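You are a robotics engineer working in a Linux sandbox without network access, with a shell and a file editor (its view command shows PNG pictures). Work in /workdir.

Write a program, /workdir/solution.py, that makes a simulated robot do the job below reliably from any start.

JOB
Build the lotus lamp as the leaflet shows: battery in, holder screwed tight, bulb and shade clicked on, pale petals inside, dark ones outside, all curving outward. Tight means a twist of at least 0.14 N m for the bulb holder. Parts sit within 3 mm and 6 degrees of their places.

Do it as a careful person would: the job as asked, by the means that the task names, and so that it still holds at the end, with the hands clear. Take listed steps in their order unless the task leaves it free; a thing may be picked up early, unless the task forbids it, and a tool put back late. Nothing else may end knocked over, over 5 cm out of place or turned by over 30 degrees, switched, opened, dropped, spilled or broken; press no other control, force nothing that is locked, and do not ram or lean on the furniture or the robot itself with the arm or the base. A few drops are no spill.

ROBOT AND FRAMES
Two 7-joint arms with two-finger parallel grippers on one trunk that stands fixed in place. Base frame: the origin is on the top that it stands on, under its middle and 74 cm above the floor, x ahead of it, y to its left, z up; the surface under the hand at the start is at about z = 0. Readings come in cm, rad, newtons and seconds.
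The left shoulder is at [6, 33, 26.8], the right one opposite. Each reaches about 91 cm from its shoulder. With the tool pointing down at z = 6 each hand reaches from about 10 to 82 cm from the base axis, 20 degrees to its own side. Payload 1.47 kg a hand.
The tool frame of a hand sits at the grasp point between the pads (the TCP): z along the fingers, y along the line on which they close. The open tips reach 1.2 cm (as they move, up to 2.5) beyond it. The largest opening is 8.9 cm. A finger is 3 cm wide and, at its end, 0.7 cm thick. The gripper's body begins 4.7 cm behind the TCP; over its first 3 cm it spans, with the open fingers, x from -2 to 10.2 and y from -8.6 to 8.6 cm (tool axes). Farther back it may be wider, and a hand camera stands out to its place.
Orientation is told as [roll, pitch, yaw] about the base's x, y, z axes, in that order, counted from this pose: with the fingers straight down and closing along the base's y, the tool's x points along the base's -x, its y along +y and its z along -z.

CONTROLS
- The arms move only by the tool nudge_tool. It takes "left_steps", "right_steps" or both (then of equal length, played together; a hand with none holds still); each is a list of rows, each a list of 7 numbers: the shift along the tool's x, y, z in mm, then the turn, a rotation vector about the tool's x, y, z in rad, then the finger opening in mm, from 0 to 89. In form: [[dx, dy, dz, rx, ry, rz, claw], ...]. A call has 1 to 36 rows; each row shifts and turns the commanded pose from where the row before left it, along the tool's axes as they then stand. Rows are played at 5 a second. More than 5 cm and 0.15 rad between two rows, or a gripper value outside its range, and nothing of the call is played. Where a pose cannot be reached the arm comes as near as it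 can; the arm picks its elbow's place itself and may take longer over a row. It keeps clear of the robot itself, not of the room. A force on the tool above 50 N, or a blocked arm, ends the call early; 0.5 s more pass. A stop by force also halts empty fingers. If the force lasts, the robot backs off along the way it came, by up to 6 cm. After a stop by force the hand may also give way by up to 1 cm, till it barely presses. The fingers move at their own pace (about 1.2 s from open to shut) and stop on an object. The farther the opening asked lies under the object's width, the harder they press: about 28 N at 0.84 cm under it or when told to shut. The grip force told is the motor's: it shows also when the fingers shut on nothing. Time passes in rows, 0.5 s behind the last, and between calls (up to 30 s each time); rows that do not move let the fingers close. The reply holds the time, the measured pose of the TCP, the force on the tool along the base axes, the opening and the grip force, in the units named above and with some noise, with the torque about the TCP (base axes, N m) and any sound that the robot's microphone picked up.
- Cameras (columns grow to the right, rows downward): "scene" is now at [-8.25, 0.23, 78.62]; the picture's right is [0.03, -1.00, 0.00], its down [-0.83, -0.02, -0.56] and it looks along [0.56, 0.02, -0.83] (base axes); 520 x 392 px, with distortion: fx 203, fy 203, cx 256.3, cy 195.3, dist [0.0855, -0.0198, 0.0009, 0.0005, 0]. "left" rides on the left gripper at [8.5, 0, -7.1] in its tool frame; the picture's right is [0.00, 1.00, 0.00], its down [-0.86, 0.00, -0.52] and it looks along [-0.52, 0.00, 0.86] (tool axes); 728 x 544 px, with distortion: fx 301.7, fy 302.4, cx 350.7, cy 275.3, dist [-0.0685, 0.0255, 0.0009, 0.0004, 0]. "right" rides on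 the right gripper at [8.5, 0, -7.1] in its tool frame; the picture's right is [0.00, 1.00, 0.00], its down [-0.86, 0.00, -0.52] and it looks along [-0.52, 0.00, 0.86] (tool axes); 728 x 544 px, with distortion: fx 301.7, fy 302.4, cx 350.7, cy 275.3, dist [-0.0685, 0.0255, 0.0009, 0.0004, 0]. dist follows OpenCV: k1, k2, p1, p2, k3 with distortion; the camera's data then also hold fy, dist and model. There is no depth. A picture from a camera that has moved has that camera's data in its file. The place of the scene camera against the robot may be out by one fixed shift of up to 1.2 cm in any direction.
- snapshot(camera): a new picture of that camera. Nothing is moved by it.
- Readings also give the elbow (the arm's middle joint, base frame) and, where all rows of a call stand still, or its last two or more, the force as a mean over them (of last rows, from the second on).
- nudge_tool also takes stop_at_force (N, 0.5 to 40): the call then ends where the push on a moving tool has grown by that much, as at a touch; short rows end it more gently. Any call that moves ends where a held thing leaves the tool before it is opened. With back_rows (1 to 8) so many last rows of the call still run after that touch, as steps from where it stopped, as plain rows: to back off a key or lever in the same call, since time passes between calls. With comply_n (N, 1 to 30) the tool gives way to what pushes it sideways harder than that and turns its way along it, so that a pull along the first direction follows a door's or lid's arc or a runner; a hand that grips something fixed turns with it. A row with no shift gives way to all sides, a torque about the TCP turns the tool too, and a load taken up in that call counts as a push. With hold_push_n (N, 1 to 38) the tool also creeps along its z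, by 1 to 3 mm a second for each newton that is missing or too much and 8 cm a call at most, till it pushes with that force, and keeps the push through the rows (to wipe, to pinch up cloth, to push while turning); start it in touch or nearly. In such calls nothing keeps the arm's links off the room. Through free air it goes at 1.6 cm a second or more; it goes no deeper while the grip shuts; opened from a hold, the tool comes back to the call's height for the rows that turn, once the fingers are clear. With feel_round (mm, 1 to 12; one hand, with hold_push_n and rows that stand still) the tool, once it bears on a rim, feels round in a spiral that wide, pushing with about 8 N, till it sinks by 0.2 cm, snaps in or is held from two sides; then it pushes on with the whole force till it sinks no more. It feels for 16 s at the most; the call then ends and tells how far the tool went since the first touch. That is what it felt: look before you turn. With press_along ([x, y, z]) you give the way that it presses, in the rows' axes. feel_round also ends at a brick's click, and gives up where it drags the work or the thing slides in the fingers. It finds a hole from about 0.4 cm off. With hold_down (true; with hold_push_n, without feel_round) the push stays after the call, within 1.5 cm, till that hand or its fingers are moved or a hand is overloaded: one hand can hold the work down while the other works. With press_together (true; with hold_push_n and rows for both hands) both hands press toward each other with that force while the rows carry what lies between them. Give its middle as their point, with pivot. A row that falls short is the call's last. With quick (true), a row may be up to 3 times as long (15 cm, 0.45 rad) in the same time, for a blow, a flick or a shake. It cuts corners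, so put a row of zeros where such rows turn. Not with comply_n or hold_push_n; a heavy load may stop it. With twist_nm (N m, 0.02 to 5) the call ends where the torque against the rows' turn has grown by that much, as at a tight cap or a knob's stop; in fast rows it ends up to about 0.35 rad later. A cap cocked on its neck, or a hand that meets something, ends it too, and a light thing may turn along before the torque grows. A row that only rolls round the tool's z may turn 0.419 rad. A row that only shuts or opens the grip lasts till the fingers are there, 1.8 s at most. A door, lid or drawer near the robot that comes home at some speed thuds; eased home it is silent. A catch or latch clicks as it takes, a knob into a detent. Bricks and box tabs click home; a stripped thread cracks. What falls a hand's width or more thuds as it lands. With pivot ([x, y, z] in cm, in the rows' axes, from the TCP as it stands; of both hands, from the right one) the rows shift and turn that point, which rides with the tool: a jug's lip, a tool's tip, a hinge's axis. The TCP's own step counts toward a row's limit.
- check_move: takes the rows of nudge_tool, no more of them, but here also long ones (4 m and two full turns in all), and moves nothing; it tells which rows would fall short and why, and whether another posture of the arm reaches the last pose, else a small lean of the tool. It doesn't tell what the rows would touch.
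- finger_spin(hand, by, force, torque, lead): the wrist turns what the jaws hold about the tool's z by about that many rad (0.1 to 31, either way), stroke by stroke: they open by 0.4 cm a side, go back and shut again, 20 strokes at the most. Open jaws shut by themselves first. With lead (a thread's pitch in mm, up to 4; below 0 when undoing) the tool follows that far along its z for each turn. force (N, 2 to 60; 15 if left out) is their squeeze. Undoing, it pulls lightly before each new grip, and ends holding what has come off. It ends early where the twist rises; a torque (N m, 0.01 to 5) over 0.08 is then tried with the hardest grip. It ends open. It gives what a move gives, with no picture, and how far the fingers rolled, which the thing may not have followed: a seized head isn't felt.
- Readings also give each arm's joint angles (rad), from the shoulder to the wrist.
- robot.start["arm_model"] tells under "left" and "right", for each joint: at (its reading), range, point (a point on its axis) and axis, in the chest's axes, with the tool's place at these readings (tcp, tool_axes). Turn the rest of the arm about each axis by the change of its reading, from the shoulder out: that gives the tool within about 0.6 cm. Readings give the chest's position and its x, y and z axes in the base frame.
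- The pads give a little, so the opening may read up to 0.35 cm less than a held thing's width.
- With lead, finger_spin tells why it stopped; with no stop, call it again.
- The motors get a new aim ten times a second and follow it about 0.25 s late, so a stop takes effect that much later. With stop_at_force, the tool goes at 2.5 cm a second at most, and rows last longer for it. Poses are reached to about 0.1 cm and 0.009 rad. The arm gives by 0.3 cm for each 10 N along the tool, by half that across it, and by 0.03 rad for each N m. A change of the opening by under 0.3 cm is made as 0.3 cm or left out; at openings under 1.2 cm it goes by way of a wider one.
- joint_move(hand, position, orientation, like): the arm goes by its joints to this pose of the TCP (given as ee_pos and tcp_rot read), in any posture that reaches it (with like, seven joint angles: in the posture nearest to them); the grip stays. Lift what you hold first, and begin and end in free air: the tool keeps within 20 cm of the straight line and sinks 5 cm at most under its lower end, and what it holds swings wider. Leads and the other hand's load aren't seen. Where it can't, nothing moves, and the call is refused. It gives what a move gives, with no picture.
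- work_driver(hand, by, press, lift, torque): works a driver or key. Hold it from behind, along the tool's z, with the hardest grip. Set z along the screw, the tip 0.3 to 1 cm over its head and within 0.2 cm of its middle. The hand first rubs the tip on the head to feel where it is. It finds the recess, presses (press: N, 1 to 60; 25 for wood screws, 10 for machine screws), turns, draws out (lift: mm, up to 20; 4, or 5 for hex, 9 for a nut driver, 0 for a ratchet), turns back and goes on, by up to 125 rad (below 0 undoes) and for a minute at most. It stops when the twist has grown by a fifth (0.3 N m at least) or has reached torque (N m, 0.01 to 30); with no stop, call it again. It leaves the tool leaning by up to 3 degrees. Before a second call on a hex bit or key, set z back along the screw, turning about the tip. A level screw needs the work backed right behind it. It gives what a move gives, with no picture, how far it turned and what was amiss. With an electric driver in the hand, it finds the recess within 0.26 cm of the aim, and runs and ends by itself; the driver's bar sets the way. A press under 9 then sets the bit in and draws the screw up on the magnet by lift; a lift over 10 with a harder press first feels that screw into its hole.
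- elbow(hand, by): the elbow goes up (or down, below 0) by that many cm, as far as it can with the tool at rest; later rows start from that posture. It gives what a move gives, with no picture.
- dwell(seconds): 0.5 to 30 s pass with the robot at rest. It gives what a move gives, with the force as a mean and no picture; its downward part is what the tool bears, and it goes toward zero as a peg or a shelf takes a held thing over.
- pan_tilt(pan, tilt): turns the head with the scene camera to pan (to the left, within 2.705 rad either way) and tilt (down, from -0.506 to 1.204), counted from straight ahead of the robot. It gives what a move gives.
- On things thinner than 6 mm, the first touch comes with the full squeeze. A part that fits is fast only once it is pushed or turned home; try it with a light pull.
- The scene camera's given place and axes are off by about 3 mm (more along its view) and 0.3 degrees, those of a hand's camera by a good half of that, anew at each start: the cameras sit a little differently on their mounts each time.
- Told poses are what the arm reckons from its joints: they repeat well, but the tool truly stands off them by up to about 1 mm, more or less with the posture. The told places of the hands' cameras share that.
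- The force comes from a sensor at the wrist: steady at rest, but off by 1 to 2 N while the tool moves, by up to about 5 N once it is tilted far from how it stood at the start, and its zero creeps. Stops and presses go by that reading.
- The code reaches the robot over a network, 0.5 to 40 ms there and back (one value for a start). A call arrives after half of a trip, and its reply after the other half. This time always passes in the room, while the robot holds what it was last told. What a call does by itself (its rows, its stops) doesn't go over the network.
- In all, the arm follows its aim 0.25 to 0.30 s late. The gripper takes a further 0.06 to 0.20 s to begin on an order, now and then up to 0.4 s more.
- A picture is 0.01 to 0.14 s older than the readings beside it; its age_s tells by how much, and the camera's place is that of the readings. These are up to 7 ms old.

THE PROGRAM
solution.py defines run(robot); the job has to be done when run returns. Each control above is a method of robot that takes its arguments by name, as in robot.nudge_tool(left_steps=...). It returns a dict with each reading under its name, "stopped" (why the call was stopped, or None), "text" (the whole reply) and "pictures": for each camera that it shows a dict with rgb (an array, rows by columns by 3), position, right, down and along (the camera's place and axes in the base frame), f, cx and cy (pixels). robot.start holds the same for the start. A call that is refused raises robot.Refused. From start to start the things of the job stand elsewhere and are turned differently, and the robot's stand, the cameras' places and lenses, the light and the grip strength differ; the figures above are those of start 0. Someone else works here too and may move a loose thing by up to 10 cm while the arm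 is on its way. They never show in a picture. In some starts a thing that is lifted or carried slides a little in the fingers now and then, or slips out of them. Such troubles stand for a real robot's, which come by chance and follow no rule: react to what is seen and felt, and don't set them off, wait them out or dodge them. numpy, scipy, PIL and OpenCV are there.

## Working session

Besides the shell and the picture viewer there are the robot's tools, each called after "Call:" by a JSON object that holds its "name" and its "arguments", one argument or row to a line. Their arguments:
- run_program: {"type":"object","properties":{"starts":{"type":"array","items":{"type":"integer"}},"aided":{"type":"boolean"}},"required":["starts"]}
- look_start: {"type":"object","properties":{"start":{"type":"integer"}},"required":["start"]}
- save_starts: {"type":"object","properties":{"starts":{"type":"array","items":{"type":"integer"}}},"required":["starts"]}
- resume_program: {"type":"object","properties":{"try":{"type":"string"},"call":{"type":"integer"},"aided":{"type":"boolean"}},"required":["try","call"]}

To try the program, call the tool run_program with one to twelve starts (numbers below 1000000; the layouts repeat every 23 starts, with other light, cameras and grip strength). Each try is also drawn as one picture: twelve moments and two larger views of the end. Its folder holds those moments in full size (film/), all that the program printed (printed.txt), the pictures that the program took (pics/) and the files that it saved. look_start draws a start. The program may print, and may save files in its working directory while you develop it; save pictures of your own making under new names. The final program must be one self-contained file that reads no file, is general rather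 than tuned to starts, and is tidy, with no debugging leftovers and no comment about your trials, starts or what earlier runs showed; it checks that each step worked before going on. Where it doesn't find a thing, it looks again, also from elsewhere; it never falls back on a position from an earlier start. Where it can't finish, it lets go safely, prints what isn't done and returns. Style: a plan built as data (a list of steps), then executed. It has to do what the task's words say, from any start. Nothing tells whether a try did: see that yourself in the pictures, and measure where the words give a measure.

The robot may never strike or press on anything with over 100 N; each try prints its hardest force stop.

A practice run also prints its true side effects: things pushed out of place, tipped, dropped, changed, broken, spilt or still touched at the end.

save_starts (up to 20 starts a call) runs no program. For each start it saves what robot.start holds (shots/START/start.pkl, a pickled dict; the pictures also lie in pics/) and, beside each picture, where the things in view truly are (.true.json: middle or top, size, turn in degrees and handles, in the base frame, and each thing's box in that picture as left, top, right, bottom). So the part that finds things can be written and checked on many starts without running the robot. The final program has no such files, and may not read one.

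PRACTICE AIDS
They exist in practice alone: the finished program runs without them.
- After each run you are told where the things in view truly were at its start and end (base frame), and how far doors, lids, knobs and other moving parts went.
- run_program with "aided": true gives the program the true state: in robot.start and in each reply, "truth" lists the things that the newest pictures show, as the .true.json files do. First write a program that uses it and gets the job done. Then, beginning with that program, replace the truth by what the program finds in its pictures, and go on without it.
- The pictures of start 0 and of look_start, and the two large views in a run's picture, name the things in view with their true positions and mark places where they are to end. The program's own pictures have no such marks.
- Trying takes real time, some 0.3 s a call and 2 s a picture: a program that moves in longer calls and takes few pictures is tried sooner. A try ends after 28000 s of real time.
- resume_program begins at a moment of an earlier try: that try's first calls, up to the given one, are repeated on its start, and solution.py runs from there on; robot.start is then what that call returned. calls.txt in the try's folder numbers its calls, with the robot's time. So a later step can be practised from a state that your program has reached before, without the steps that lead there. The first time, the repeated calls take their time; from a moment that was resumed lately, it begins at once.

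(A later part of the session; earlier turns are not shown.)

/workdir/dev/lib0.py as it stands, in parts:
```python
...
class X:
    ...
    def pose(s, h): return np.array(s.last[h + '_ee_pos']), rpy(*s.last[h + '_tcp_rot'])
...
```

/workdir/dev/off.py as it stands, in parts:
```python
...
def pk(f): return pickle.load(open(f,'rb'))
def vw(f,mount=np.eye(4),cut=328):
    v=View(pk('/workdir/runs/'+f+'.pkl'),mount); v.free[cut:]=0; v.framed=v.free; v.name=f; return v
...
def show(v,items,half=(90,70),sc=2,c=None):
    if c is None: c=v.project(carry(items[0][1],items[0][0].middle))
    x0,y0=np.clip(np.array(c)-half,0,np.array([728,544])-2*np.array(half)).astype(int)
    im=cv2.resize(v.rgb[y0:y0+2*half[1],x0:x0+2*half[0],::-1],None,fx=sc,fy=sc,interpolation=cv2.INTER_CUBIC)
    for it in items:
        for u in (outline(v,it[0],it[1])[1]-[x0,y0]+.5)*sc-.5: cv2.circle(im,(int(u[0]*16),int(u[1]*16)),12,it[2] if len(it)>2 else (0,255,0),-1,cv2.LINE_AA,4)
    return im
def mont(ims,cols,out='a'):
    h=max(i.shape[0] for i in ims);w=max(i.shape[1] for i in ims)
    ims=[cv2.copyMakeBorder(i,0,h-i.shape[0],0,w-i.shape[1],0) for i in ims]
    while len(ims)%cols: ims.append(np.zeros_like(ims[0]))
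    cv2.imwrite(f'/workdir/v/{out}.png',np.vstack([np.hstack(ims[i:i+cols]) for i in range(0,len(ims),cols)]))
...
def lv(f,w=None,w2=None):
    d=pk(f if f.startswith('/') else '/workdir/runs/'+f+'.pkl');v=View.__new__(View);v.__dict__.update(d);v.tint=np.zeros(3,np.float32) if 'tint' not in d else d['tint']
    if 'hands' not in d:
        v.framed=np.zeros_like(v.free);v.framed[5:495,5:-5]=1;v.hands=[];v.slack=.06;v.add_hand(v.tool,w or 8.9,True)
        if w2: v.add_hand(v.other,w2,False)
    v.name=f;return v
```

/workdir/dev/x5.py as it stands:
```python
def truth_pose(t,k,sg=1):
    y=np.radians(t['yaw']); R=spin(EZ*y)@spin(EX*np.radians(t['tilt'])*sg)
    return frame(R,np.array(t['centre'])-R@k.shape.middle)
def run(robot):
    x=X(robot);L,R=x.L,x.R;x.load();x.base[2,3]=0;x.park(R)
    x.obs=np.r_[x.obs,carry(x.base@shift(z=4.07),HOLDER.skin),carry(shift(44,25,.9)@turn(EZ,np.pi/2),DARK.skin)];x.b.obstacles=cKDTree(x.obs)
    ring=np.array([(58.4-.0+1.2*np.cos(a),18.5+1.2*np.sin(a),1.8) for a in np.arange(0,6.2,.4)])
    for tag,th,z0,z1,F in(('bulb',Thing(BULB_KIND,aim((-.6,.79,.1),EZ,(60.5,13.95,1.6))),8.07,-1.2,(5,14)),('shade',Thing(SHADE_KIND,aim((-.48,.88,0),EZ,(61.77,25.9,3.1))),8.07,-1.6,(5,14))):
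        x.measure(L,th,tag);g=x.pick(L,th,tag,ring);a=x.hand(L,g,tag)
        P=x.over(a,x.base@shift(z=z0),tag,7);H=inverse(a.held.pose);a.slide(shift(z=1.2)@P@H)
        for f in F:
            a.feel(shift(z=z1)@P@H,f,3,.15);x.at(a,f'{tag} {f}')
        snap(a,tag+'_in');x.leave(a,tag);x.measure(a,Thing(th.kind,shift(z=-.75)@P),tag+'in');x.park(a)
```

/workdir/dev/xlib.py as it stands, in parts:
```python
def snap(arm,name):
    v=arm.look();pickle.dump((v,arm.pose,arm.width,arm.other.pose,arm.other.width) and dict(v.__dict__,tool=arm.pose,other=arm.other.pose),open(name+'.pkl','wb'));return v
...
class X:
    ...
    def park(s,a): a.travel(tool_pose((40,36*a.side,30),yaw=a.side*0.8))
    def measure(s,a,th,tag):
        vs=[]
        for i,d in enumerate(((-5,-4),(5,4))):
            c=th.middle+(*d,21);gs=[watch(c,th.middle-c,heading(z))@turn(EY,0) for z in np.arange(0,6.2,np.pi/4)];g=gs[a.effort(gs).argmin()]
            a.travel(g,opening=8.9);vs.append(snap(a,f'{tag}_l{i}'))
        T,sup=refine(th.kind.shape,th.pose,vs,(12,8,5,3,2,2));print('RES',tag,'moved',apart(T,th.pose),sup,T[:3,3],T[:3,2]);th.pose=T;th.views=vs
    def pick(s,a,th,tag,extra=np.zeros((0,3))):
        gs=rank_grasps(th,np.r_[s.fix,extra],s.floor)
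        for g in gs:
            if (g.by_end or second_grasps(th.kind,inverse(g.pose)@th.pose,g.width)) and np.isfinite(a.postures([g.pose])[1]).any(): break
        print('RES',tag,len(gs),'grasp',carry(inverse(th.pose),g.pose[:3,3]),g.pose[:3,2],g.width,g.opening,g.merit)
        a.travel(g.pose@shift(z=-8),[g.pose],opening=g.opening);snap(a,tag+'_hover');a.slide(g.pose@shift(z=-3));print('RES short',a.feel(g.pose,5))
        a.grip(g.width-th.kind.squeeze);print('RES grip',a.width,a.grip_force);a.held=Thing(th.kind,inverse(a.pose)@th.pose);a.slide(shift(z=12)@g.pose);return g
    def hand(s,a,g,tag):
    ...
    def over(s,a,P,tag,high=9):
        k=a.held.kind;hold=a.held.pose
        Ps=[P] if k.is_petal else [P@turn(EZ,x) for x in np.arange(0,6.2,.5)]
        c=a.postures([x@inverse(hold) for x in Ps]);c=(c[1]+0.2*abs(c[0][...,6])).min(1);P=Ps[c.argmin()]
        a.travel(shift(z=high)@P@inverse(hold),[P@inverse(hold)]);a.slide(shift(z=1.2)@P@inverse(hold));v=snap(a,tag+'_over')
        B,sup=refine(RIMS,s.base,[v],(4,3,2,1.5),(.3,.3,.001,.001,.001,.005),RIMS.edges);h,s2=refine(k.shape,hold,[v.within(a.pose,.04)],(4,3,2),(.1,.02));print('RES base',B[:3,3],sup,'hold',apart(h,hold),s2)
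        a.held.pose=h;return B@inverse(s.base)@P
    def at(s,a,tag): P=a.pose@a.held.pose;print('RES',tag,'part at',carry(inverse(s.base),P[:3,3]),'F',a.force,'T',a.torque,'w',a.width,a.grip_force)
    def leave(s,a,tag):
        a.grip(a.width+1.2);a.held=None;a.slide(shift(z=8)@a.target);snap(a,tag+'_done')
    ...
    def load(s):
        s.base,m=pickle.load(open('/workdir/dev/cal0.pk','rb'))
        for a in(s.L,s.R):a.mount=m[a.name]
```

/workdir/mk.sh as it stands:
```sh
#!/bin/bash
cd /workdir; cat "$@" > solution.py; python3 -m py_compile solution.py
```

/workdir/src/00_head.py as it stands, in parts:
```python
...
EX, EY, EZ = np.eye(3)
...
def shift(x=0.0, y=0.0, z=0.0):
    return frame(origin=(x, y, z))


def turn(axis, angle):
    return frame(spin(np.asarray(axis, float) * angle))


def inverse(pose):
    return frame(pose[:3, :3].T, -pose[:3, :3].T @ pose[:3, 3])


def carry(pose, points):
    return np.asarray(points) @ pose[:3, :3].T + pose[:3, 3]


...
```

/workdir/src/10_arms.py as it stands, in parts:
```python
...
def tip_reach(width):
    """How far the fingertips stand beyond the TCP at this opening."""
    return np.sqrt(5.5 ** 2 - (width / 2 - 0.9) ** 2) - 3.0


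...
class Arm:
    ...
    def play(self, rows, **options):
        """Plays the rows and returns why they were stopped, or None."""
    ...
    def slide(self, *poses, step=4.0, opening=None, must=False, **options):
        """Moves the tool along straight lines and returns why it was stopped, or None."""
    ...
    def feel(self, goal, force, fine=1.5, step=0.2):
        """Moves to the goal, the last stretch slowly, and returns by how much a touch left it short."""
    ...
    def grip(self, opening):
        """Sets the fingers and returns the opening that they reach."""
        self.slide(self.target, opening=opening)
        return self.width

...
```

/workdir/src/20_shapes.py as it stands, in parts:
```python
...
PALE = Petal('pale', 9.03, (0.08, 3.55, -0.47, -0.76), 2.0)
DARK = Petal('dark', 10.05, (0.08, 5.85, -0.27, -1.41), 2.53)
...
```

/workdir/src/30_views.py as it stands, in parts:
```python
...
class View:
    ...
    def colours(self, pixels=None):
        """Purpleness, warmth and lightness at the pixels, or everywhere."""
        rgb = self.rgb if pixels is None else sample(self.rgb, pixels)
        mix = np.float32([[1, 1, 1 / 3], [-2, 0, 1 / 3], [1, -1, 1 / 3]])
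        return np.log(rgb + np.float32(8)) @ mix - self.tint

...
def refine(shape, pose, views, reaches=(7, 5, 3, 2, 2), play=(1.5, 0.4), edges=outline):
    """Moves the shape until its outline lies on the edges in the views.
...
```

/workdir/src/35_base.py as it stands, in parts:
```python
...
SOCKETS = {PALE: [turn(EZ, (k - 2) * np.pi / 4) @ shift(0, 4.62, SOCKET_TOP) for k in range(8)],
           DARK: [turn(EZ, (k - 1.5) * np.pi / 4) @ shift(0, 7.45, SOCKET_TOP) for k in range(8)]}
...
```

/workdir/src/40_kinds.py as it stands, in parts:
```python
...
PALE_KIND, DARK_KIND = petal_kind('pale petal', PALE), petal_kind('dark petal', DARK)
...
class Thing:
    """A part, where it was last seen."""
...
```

View /workdir/v/a.png

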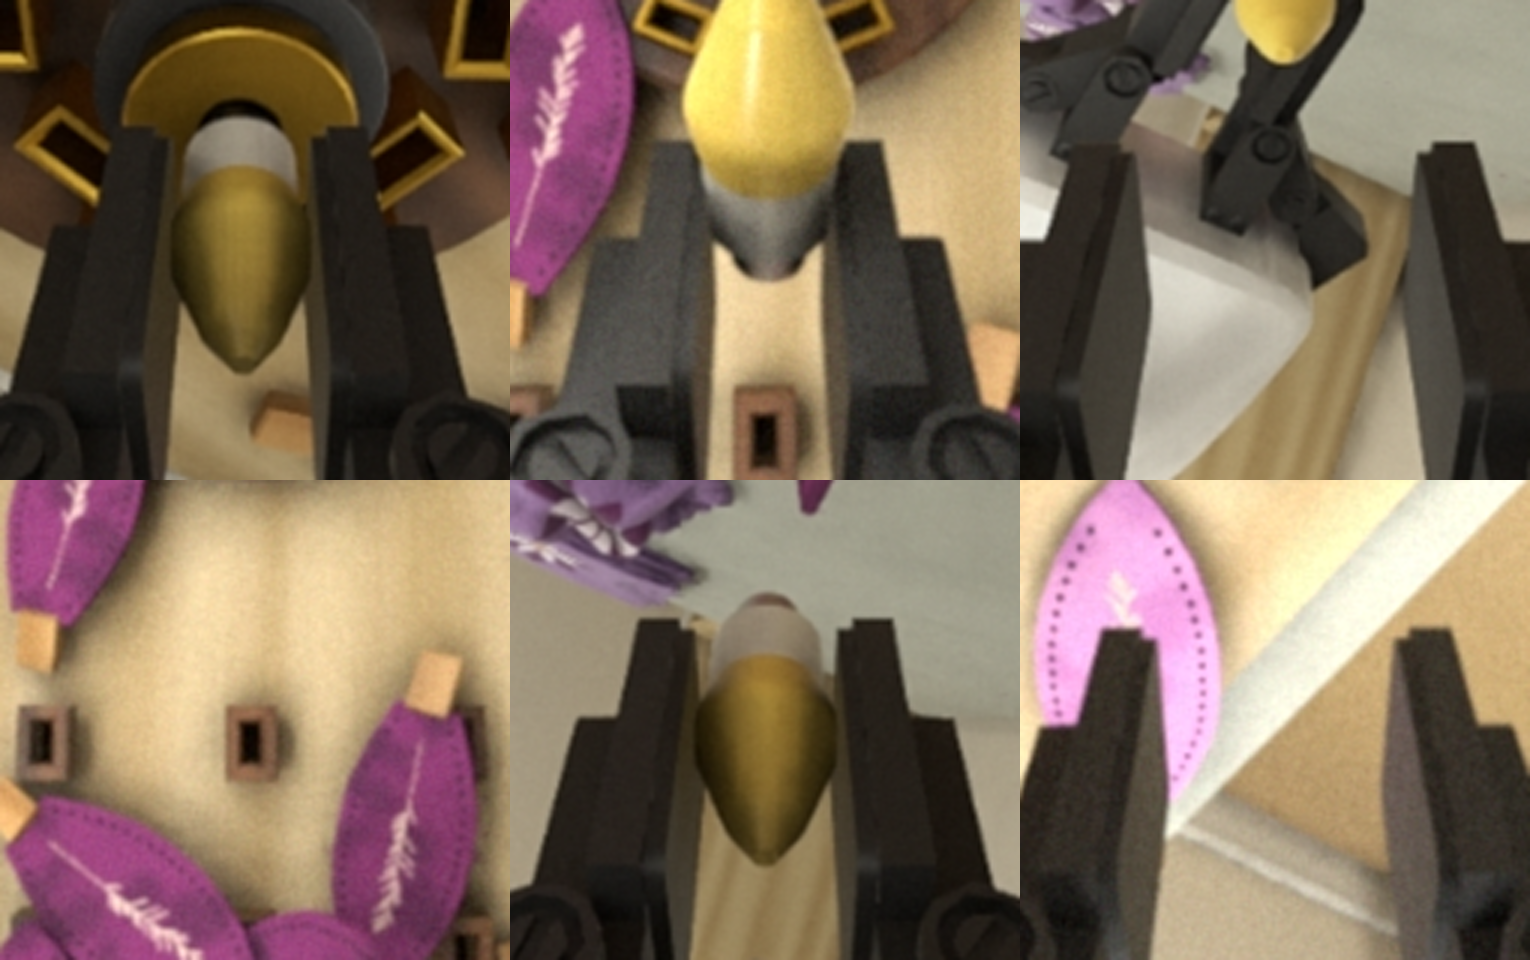

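```bash
cd /workdir && cat > dev/x8.py <<'EOF'
def press(x,a,tag,F,**k):
    a.play([[0,0,0,0,0,0,a.opening*10]]*8,hold_push_n=F,**k);print('RES',tag,'press',F,a.pose[:3,3],a.force,a.torque,a.width,a.grip_force,x.b.reply.get('heard'),[k for k in x.b.reply if not k.startswith(('left','right'))])
    return 'snap' in x.b.reply['text']
def run(robot):
    x=X(robot);a=x.R;T=a.pose;T[:3,3]=(44.04,-2.96,11.75);a.play([[0,0,-3,0,0,0,12]]);a.target=a.pose;a.grip(3);a.slide(shift(z=3.6)@T,step=1);snap(a,'up');a.grip(0);snap(a,'up2')
    a.feel(shift(z=1.5)@T,3,3,.1);print('RES touch',a.pose[:3,3],a.pose[2,3]-tip_reach(0))
    for F in(10,16,20,23,26,29,32):
        if press(x,a,'tip',F):break
    snap(a,'pressed');a.play([[0,0,-5,0,0,0,0]]*6);a.target=a.pose;a.grip(3);a.slide(T,step=1);a.grip(1.2);z0=a.pose[2,3]
    for i in range(8):
        a.play([[0,0,-1.5,0,0,0,12]]);print('RES',round(a.pose[2,3]-z0,2),a.force)
        if a.force[2]<-5 or a.pose[2,3]-z0>.6:break
    snap(a,'pull')
EOF
./mk.sh src/*.py dev/devlib.py dev/xlib.py dev/x8.py
```

```text
(no output)
```

Call:
{"name": "resume_program", "arguments": {
  "try": "014_start0",
  "call": 104
}}

```text
start 0: the program ran to its end; ended at 262 s after 17 calls; force stops 0; side effects: lotus bulb is still touched; picture: runs/017_start0/film.png
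truly, at the start (base frame, cm): battery pack middle [35.7, -37.6, 2.6], turned -76.0 degrees; pale lamp petal middle [56.4, -41.6, 1.2], turned 150.0 degrees; pale lamp petal middle [35.7, -19.8, 2.3], turned 24.0 degrees; pale lamp petal middle [48.1, -40.0, 1.3], turned 19.0 degrees; pale lamp petal middle [61.4, 6.6, 1.4], turned -147.0 degrees; pale lamp petal middle [60.9, -4.6, 1.4], turned -157.0 degrees; pale lamp petal middle [61.7, -19.1, 1.4], turned -15.0 degrees; pale lamp petal middle [51.2, -14.3, 2.2], turned -178.0 degrees; pale lamp petal middle [39.1, -25.9, 1.4], turned 10.0 degrees; dark lamp petal middle [51.2, 7.5, 2.8], turned 165.0 degrees; dark lamp petal middle [49.1, 22.7, 3.1], turned 54.0 degrees; dark lamp petal middle [52.4, 30.2, 3.2], turned 177.0 degrees; dark lamp petal middle [38.1, 20.0, 2.6], turned -15.0 degrees; dark lamp petal middle [41.9, 25.0, 7.1], turned 90.0 degrees; dark lamp petal middle [37.6, 41.6, 1.0], turned 47.0 degrees; dark lamp petal middle [32.1, 31.2, 1.8], turned 13.0 degrees
truly, at the end (base frame, cm): pale lamp petal middle [56.5, -41.7, 1.2], turned 151.0 degrees; pale lamp petal middle [35.7, -19.8, 2.3], turned 24.0 degrees; pale lamp petal middle [48.1, -40.0, 1.3], turned 19.0 degrees; pale lamp petal middle [61.4, 6.6, 1.4], turned -147.0 degrees; pale lamp petal middle [60.9, -4.6, 1.4], turned -157.0 degrees; pale lamp petal middle [61.7, -19.1, 1.4], turned -15.0 degrees; pale lamp petal middle [51.2, -14.3, 2.2], turned -177.0 degrees; pale lamp petal middle [39.1, -25.9, 1.4], turned 10.0 degrees; dark lamp petal middle [51.4, 7.7, 2.7], turned 166.0 degrees; dark lamp petal middle [49.1, 22.6, 3.0], turned 54.0 degrees; dark lamp petal middle [52.4, 30.1, 3.2], turned 178.0 degrees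; dark lamp petal middle [38.1, 20.0, 2.6], turned -15.0 degrees; dark lamp petal middle [41.9, 25.0, 7.1], turned 90.0 degrees; dark lamp petal middle [37.6, 41.6, 1.0], turned 47.0 degrees; dark lamp petal middle [32.1, 31.2, 1.8], turned 13.0 degrees; dark lamp petal middle [29.9, 38.5, 1.5], turned -28.0 degrees
```

```bash
cd /workdir && grep -E "RES|heard" runs/017_start0/log.txt | cut -c1-250
```

```text
RES touch [44.02 -2.92 14.25] 11.824136013499785
RES tip press 10 [44.26 -2.84 14.19] [-0.3  0.  10.4] [-0.02 -0.02  0.  ] 0.0 22.5 None ['stopped', 'text', 'clock', 'chest position', 'chest axes', 'head pan, tilt', 'pictures']
#9 t253.9 nudge R [44.21, -2.82, 14.11] [0.0, 0.007, -2.332] F[-3.1, -1.3, 16.2] w0.0 g22.1 {'hold_push_n': 16} heard: snap
RES tip press 16 [44.21 -2.82 14.11] [-3.1 -1.3 16.2] [-0.08  0.05 -0.01] 0.0 22.1 snap ['stopped', 'text', 'clock', 'chest position', 'chest axes', 'head pan, tilt', 'heard', 'pictures']
RES 0.01 [ 1.1  1.5 -4.6]
RES 0.01 [ 1.1  1.2 -7.5]
```

```bash
cd /workdir
ls shots/0; python3 - <<'EOF'
import json,glob
for f in glob.glob('/workdir/shots/0/**/*.true.json',recursive=True):
    d=json.load(open(f)); print(f,type(d), list(d)[:5] if isinstance(d,dict) else len(d))
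    t=d['things'] if isinstance(d,dict) and 'things' in d else d
    print(t[1] if isinstance(t,list) else '')
EOF
tail -2 runs/015_start0/calls.txt
```

```text
pics
start.pkl
/workdir/shots/0/pics/000_scene.true.json <class 'dict'> ['time_s', 'things']
{'name': 'pale lamp petal', 'centre': [56.4, -41.6, 1.2], 'size': [4.4, 3.0, 11.4], 'yaw': 150.0, 'tilt': 104, 'foot_top_z': [-1.8, 4.2], 'box': [335, 170, 360, 182]}
/workdir/shots/0/pics/000_right.true.json <class 'dict'> ['time_s', 'things']
{'name': 'pale lamp petal', 'centre': [56.4, -41.6, 1.2], 'size': [4.4, 3.0, 11.4], 'yaw': 150.0, 'tilt': 104, 'foot_top_z': [-1.8, 4.2], 'box': [147, 268, 233, 312]}
/workdir/shots/0/pics/000_left.true.json <class 'dict'> ['time_s', 'things']
{'name': 'pale lamp petal', 'centre': [56.4, -41.6, 1.2], 'size': [4.4, 3.0, 11.4], 'yaw': 150.0, 'tilt': 104, 'foot_top_z': [-1.8, 4.2], 'box': [-19, 281, 69, 317]}
210 390.1 s snapshot
211 392.1 s joint_move
```

```bash
cd /workdir && cat > dev/x4.py <<'EOF'
def run(robot):
    import json
    x=X(robot);L,R=x.L,x.R;x.load();x.base[2,3]=0;x.park(L);tr=json.load(open('/workdir/shots/0/pics/000_scene.true.json'))['things']
    x.obs=np.r_[x.obs,carry(shift(44,25,.9)@turn(EZ,np.pi/2),DARK.skin)];x.b.obstacles=cKDTree(x.obs)
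    pale=[Thing(PALE_KIND,truth_pose(t,PALE_KIND)) for t in tr if 'pale' in t['name']]
    for n,(i,k) in enumerate(((5,4),(4,2),(0,7))):
        th=pale[i];tag=f'p{n}';x.measure(R,th,tag);g=x.pick(R,th,tag,np.concatenate([o.points for o in pale if o is not th]));a=x.hand(R,g,tag)
        P=x.over(a,x.base@SOCKETS[PALE][k],tag,11);H=inverse(a.held.pose);a.slide(shift(z=.5)@P@H)
        for z in np.arange(0,-2.7,-.3):
            a.slide(shift(z=z)@P@H,step=.15);x.at(a,f'{tag} {z:.1f}')
            if a.force[2]>6:break
        snap(a,tag+'_in');x.leave(a,tag);x.obs=np.r_[x.obs,carry(shift(z=-2.1)@P,PALE.skin)];x.b.obstacles=cKDTree(x.obs)
        x.measure(a,Thing(PALE_KIND,shift(z=-2.1)@P),tag+'in');x.park(a)
EOF
tail -3 dev/x5.py >/dev/null; sed -n 1,3p dev/x5.py > dev/tp.py; ./mk.sh src/*.py dev/devlib.py dev/xlib.py dev/tp.py dev/x4.py
```

```text
(no output)
```

Call:
{"name": "run_program", "arguments": {
  "starts": [0]
}}

```text
start 0: the program crashed; ended at 66 s after 51 calls; force stops 0; side effects: none; picture: runs/018_start0/film.png
truly, at the start (base frame, cm): battery pack middle [35.7, -37.6, 2.6], turned -76.0 degrees; pale lamp petal middle [56.4, -41.6, 1.2], turned 150.0 degrees; pale lamp petal middle [35.7, -19.8, 2.3], turned 24.0 degrees; pale lamp petal middle [48.1, -40.0, 1.3], turned 19.0 degrees; pale lamp petal middle [61.4, 6.6, 1.4], turned -147.0 degrees; pale lamp petal middle [60.9, -4.6, 1.4], turned -157.0 degrees; pale lamp petal middle [61.7, -19.1, 1.4], turned -15.0 degrees; pale lamp petal middle [51.2, -14.3, 2.2], turned -178.0 degrees; pale lamp petal middle [39.1, -25.9, 1.4], turned 10.0 degrees; dark lamp petal middle [51.2, 7.5, 2.8], turned 165.0 degrees; dark lamp petal middle [49.1, 22.7, 3.1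], turned 54.0 degrees; dark lamp petal middle [52.4, 30.2, 3.2], turned 177.0 degrees; dark lamp petal middle [38.1, 20.0, 2.6], turned -15.0 degrees; dark lamp petal middle [41.9, 25.0, 7.1], turned 90.0 degrees; dark lamp petal middle [37.6, 41.6, 1.0], turned 47.0 degrees; dark lamp petal middle [32.1, 31.2, 1.8], turned 13.0 degrees
truly, at the end (base frame, cm): battery pack middle [35.7, -37.6, 2.6], turned -76.0 degrees; pale lamp petal middle [35.7, -19.8, 2.3], turned 24.0 degrees; pale lamp petal middle [48.1, -40.0, 1.3], turned 19.0 degrees; pale lamp petal middle [61.4, 6.6, 1.4], turned -147.0 degrees; pale lamp petal middle [60.9, -4.6, 1.4], turned -157.0 degrees; pale lamp petal middle [38.1, -3.0, 8.6], turned 90.0 degrees; pale lamp petal middle [51.2, -14.3, 2.2], turned -178.0 degrees; pale lamp petal middle [39.1, -25.9, 1.4], turned 10.0 degrees; dark lamp petal middle [51.3, 7.6, 2.7], turned 165.0 degrees; dark lamp petal middle [49.1, 22.7, 3.1], turned 54.0 degrees; dark lamp petal middle [52.4, 30.2, 3.2], turned 177.0 degrees; dark lamp petal middle [38.1, 20.0, 2.6], turned -15.0 degrees; dark lamp petal middle [41.9, 25.0, 7.1], turned 90.0 degrees; dark lamp petal middle [37.6, 41.6, 1.0], turned 47.0 degrees; dark lamp petal middle [32.1, 31.2, 1.8], turned 13.0 degrees; dark lamp petal middle [29.9, 38.5, 1.5], turned -28.0 degrees
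Traceback (most recent call last):
  File "solution.py", line 1020, in run
    th=pale[i];tag=f'p{n}';x.measure(R,th,tag);g=x.pick(R,th,tag,np.concatenate([o.points for o in pale if o is not th]));a=x.hand(R,g,tag)
                                                 ~~~~~~^^^^^^^^^^^^^^^^^^^^^^^^^^^^^^^^^^^^^^^^^^^^^^^^^^^^^^^^^^^^^^^^^^
  File "solution.py", line 972, in pick
    a.travel(g.pose@shift(z=-8),[g.pose],opening=g.opening);snap(a,tag+'_hover');a.slide(g.pose@shift(z=-3));print('RES short',a.feel(g.pose,5))
    ~~~~~~~~^^^^^^^^^^^^^^^^^^^^^^^^^^^^^^^^^^^^^^^^^^^^^^^
  File "solution.py", line 336, in travel
    raise Trouble(f'the {self.name} arm finds no way to {goal[:3, 3].round()}')
<run_path>.Trouble: the right arm finds no way to [65. -9. 12.]
```

```bash
cd /workdir && grep -E "RES|heard|stopped" runs/018_start0/log.txt | cut -c1-200
```

```text
RES p0 moved (np.float64(0.6400949488216418), np.float64(0.11698650758079465)) 0.4057198453392558 [ 63.31 -13.49   2.57] [-0.28 -0.91 -0.3 ]
RES p0 194 grasp [ 0.    1.43 -0.05] [-0.11  0.03 -0.99] 1.6 3.0 2.162113444037175
RES short 0.0
RES grip 1.64 10.8
RES meet 0.38937746963777153 2
RES inhand (np.float64(0.7798136915719559), np.float64(0.08025785761426325)) 0.6353512766751659
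RES short 0.0
RES grip 0.43 26.1
RES after (np.float64(0.3823112449632714), np.float64(0.0669862484406155)) 0.707213382379059
RES base [44.02 -3.06 -0.  ] 0.6480441008627895 hold (np.float64(0.024150469312089664), np.float64(0.0015107328657184592)) 0.700838150612021
RES p0 0.0 part at [-4.56 -0.03  4.69] F [-0.1  0.3  0.1] T [-0.04 -0.05  0.01] w 0.43 26.1
RES p0 -0.3 part at [-4.63 -0.11  4.38] F [-0.2 -1.3  0.6] T [-0.18 -0.07 -0.02] w 0.43 26.7
RES p0 -0.6 part at [-4.61 -0.13  4.13] F [-0.2 -1.8  0.3] T [-0.26 -0.06 -0.04] w 0.43 25.8
RES p0 -0.9 part at [-4.59 -0.12  3.84] F [-0.3 -2.2  0.5] T [-0.29 -0.06 -0.03] w 0.43 26.7
RES p0 -1.2 part at [-4.59 -0.13  3.55] F [-0.4 -2.3  0.7] T [-0.29 -0.1  -0.05] w 0.43 26.9
RES p0 -1.5 part at [-4.6  -0.12  3.27] F [-0.5 -2.5  1.4] T [-0.27 -0.06 -0.04] w 0.43 25.7
RES p0 -1.8 part at [-4.58 -0.13  3.01] F [-0.7 -2.6  1.9] T [-0.22 -0.06 -0.04] w 0.43 26.4
RES p0 -2.1 part at [-4.57 -0.14  3.  ] F [-2.5 -0.8  7.3] T [-0.06 -0.03  0.  ] w 0.43 26.3
RES p0in moved (np.float64(0.7874263972442974), np.float64(0.10975882697400863)) 0.5835332012479851 [39.49 -3.68  3.06] [-0.04  0.05  1.  ]
RES p1 moved (np.float64(0.2039975187719073), np.float64(0.22793418183949282)) 0.4786537302867376 [63.17 -9.85  2.1 ] [-0.42  0.87 -0.26]
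RES p1 44 grasp [ 0.    1.73 -0.68] [-0.21 -0.08 -0.97] 1.6 3.0 1.8892706703446005
```

```bash
cd /workdir && cat > dev/v1.py <<'EOF'
from off import *
ims=[];r='018_start0/'
base=pk('cal0.pk')[0];base[2,3]=0
Tin=base@SOCKETS[PALE][4]@shift(z=-1.75)
for f in('p0in_l0','p0in_l1'):
    v=lv(r+f);T,s=refine(PALE,Tin,[lv(r+'p0in_l0'),lv(r+'p0in_l1')],(12,8,5,3,2,2));print(T[:3,3],s)
    ims.append(show(v,[(PALE,Tin),(PALE,T,(0,0,255))],(85,80),3))
for f,P in(('p0_g0','P0'),('p0_t0','P0'),('p0_g1','P1'),('p0_t1','P1')):
    v=lv(r+f);ims.append(show(v,[(PALE,np.load(f'../runs/{r}p0_{P}.npy'))],(127,120),2))
mont(ims,3)
EOF
cd dev && python3 v1.py
```

```text
[39.57 -3.45  3.22] 0.44992756613640494
[39.57 -3.45  3.22] 0.44992756613640494
```

View /workdir/v/a.png

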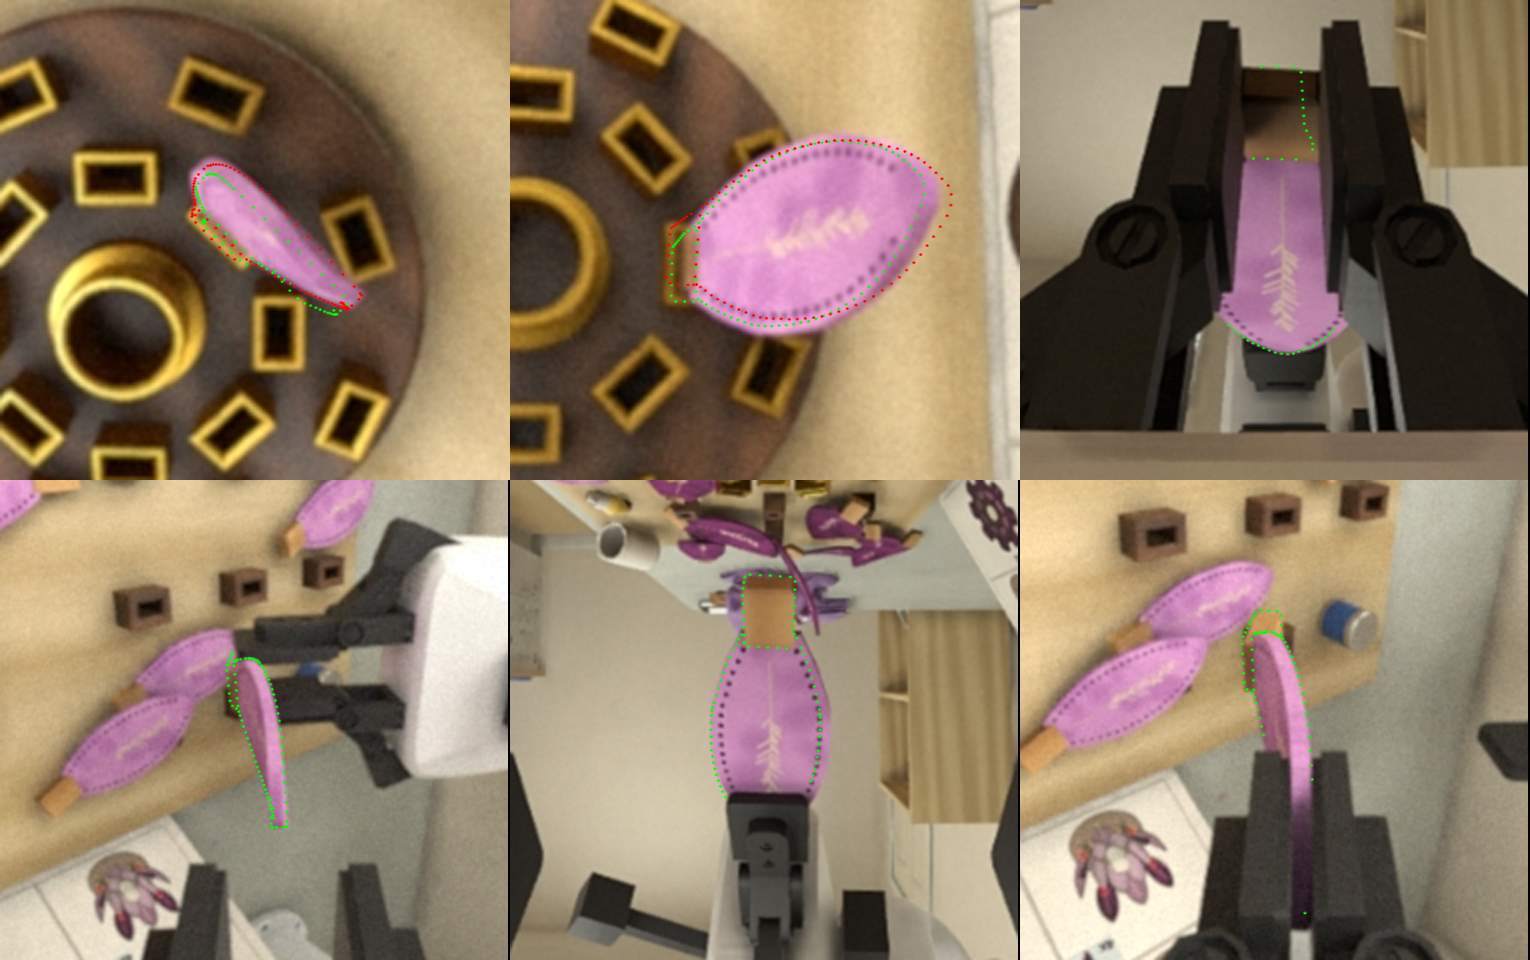

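```bash
cd /workdir && cat dev/m_petal2.py; ls runs/008_start0 runs/010_start0 | tr '\n' ' '; cat dev/e3.py | head -40
```

```text
from off import *
U=np.array([0,.04,.1,.2,.3,.4,.5,.6,.7,.8,.88,.95,1.0])
def mk(s,mat):
    tw,tt,tl,y0,H,a1,a2,a3,t=s[:9];w=s[9:]
    y=y0+a1*U+a2*U**2+a3*U**3;z=tl+H*U;dy=(a1+2*a2*U+3*a3*U**2)/H
    rings=[box_ring(0*EZ,0,0),box_ring(0*EZ,tw/2,tt/2),box_ring(tl*EZ,tw/2,tt/2)]+[box_ring(np.array([0,a,b]),c,t/2,unit([0,1,-d])) for a,b,c,d in zip(y,z,w,dy)]+[box_ring(np.array([0,y[-1],z[-1]]),0,0)]
    return Shape(rings,['tab']*3+[mat]*13)
old=np.load('petal0.npz')
def init(x):
    s=x[6:].copy();s[3]=0;return frame(spin(x[3:6]),x[:3]),s
Tp,sp=init(old['xp']);Td,sd=init(old['xd'])
sig=np.r_[.05,.05,.1,.2,1,3,3,3,.1,np.full(13,.3)]
g1=(Tp,[vw(f'008_start0/p{i}') for i in (0,1,2,4,5,6)])
# in-hand at run 010
vs=[]
for n in('w0','w2'):
    v=vw('010_start0/'+n);v.pose=inverse(pk(f'/workdir/runs/010_start0/{n}.pk'))@v.pose;v.free[:60]=0;vs.append(v)
v=vw('010_start0/s2.5');v.pose=CAMERA;vs.append(v)
a=tri(vs[:2],[(257/.7,(524-381)/.7),((757-510)/.7,(550-381)/.7)]);b=tri(vs[:2],[(250/.7,(502-381)/.7),((752-510)/.7,(521-381)/.7)]);print(a,b,[v.project(a) for v in vs])
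T2=aim(b-a,-EX,a)
if (T2[:3,1]@(np.array([0,0,1.])-a))<0: T2=T2@turn(EZ,np.pi)
print(T2, carry(T2,[0,2.5,10]))
T2=T2@frame(spin(np.cross(unit([0,2.5,10]),unit(carry(inverse(T2),[0,0,1.])))))
xp,Ps=fit_shape(lambda s:mk(s,'pale'),sp,sig,[g1,(T2,vs)],(10,8,6,4,3,2,2,2))
S=mk(xp,'pale');print(S.points.max(0)-S.points.min(0),S.middle,Ps[1],carry(inverse(Ps[1]),[[0,0,2.4],[0,0,0]]))
ims=[show(v,[(S,Ps[0])],(130,100),1.4) for v in g1[1][:5]]+[show(v,[(S,Ps[1])],(130,100),1.4) for v in vs]
g=(Td,[vw(f'008_start0/d{i}') for i in range(5)])
xd,Ps=fit_shape(lambda s:mk(s,'dark'),sd,sig,[g],(8,6,4,3,2,2,2))
S=mk(xd,'dark');print(S.points.max(0)-S.points.min(0),S.middle)
ims+=[show(v,[(S,Ps[0])],(130,100),1.4) for v in g[1][:4]]
mont(ims,4);np.savez('petal1.npz',xp=xp,xd=xd)
runs/008_start0: calls.txt d0.pkl d1.pkl d2.pkl d3.pkl d4.pkl dgrip.pkl dlift.pkl dpre.pkl film film.png grip.pkl lift.pkl log.txt p0.pkl p1.pkl p2.pkl p3.pkl p4.pkl p5.pkl p6.pkl pics pose.pk posel.pk pre.pkl printed.txt solution.py  runs/010_start0: at.pkl calls.txt film film.png g0.4.pk g0.4.pkl g2.5.pk g2.5.pkl g5.5.pk g5.5.pkl g8.9.pk g8.9.pkl held.pkl log.txt pics pre.pkl printed.txt s0.4.pk s0.4.pkl s2.5.pk s2.5.pkl s5.5.pk s5.5.pkl s8.9.pk s8.9.pkl solution.py w0.pk w0.pkl w2.pk w2.pkl def run(robot):
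    x = X(robot)
    print('begin', time.time())
    def cam(c, pitch, yaw=0.0):
        R = rpy(0, pitch, yaw); return np.array(c) - R @ CAM_P, R
    x.go('left', ([40, 30, 30], rpy(0, 0, 0)))
    k = 0
    for h, s in (('right', -1), ('left', 1)):
        for cx, ys, pitch in ((36, (40, 22, 4), 0.3), (52, (4, 22, 40), 0.2)):
            for y in ys:
                x.go(h, cam([cx, s * y, 31], pitch), step=4.9)
                x.play(h, [[0, 0, 0, 0, 0, 0, 89]])
                x.snap(h, f's{k}'); k += 1
    print('end', time.time())
```

```bash
cd /workdir && cat > dev/v1.py <<'EOF'
from off import *
ims=[]
for f,c in(('018_start0/p0_g1',None),('018_start0/p0in_l1',(364,290)),('008_start0/d0',None),('008_start0/d2',None),('008_start0/p0',None),('018_start0/p1_l0',(350,275))):
    v=lv(f) if '018' in f else vw(f);col=v.colours()
    m=(col[...,0]>.5).astype(np.uint8);m[:60]=0;m[330:]=0;m[:,:220]=0;m[:,500:]=0;n,l,st,ce=cv2.connectedComponentsWithStats(m);i=1+st[1:,4].argmax();c=ce[i]
    ims.append(show(v,[],(85,80),3,c));y=int(c[1]);x0=np.flatnonzero(l[y]==i)[0]
    print(f);print(np.c_[col[y,x0-4:x0+12],v.rgb[y,x0-4:x0+12]].T)
mont(ims,3)
EOF
cd dev && python3 v1.py
```

```text
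018_start0/p0_g1
[[ -0.06   0.1    0.3    0.43   0.53   0.57   0.68   0.63   0.55   0.55   0.57   0.57   0.57   0.57   0.57   0.57]
 [  0.35   0.27   0.19   0.13   0.11   0.11   0.12   0.11   0.1    0.1    0.1    0.1    0.1    0.09   0.09   0.09]
 [  5.11   5.14   5.2    5.24   5.24   5.15   4.94   5.04   5.21   5.25   5.23   5.23   5.23   5.23   5.24   5.23]
 [187.   192.   201.   208.   209.   192.   158.   174.   204.   212.   209.   209.   208.   208.   209.   208.  ]
 [161.   158.   156.   155.   150.   135.   103.   118.   145.   151.   147.   147.   147.   147.   148.   147.  ]
 [130.   144.   165.   182.   187.   172.   139.   155.   184.   192.   188.   188.   188.   189.   190.   189.  ]]
018_start0/p0in_l1
[[ -0.04   0.14   0.36   0.49   0.59   0.62   0.65   0.65   0.63   0.61   0.61   0.61   0.6    0.6    0.62   0.6 ]
 [  0.61   0.48   0.33   0.21   0.15   0.11   0.09   0.09   0.1    0.09   0.08   0.09   0.09   0.09   0.1    0.1 ]
 [  4.88   4.98   5.07   5.17   5.21   5.24   5.26   5.29   5.33   5.36   5.37   5.39   5.4    5.4    5.38   5.38]
 [169.   182.   192.   203.   210.   213.   216.   224.   233.   238.   240.   247.   247.   248.   246.   244.  ]
 [125.   131.   134.   141.   143.   145.   147.   152.   160.   165.   167.   171.   173.   173.   169.   170.  ]
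 [ 88.   109.   136.   163.   180.   189.   197.   204.   211.   217.   220.   224.   225.   225.   221.   220.  ]]
008_start0/d0
[[ -0.06  -0.04   0.04   0.26   0.65   0.9    0.99   1.     1.11   1.17   1.16   1.16   1.16   1.15   1.06   1.08]
 [  0.21   0.21   0.22   0.31   0.44   0.41   0.38   0.36   0.35   0.37   0.38   0.38   0.38   0.39   0.38   0.39]
 [  5.16   5.09   4.86   4.42   4.     3.99   4.07   4.07   4.03   4.     4.02   4.02   4.02   3.99   3.96   3.89]
 [183.   172.   137.    93.    68.    69.    75.    75.    73.    72.    74.    74.    74.    72.    68.    63.  ]
 [169.   157.   119.    68.    36.    32.    34.    34.    31.    29.    30.    30.    30.    29.    29.    26.  ]
 [147.   138.   108.    66.    41.    43.    49.    50.    49.    47.    48.    48.    48.    46.    44.    40.  ]]
008_start0/d2
[[ -0.08  -0.05   0.03   0.22   0.57   1.02   1.23   1.31   1.31   1.31   1.33   1.34   1.29   1.34   1.39   1.38]
 [  0.2    0.19   0.2    0.2    0.24   0.26   0.25   0.25   0.25   0.26   0.24   0.23   0.23   0.23   0.24   0.23]
 [  5.15   5.15   5.12   4.97   4.68   4.45   4.45   4.46   4.48   4.5    4.49   4.49   4.51   4.49   4.47   4.52]
 [180.   181.   178.   157.   125.   108.   111.   114.   116.   119.   117.   117.   118.   117.   116.   122.  ]
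 [169.   168.   158.   126.    81.    53.    49.    48.    49.    50.    49.    49.    51.    49.    47.    50.  ]
 [146.   148.   145.   127.    97.    81.    85.    87.    89.    90.    90.    91.    92.    91.    90.    95.  ]]
008_start0/p0
[[  0.24   0.27   0.36   0.46   0.53   0.6    0.61   0.63   0.61   0.63   0.61   0.63   0.6    0.61   0.66   0.61]
 [  0.07   0.08   0.09   0.12   0.12   0.16   0.15   0.13   0.14   0.15   0.14   0.13   0.13   0.13   0.13   0.14]
 [  5.4    5.36   5.28   5.2    5.11   5.1    5.12   5.16   5.2    5.19   5.18   5.19   5.23   5.23   5.19   5.18]
 [232.   223.   210.   199.   184.   187.   192.   199.   207.   206.   203.   204.   212.   213.   206.   203.  ]
 [197.   186.   166.   147.   131.   126.   129.   134.   140.   137.   137.   137.   145.   145.   136.   137.  ]
 [215.   206.   191.   175.   163.   159.   164.   174.   179.   177.   176.   178.   186.   187.   180.   176.  ]]
018_start0/p1_l0
[[ -0.11  -0.07   0.19   0.47   0.52   0.58   0.63   0.63   0.6    0.86   1.     0.7    0.62   0.64   0.66   0.66]
 [  0.43   0.42   0.37   0.23   0.13   0.11   0.11   0.11   0.11   0.14   0.16   0.11   0.11   0.1    0.1    0.1 ]
 [  4.41   4.35   4.28   4.6    5.05   5.14   5.13   5.13   5.08   4.63   4.44   4.86   5.09   5.12   5.12   5.12]
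 [ 92.    86.    82.   113.   173.   190.   190.   190.   179.   119.   101.   145.   182.   188.   188.   188.  ]
 [ 77.    71.    60.    77.   123.   132.   129.   129.   123.    69.    53.    94.   124.   127.   126.   126.  ]
 [ 57.    54.    54.    88.   151.   169.   170.   170.   160.   102.    85.   129.   163.   169.   169.   169.  ]]
```

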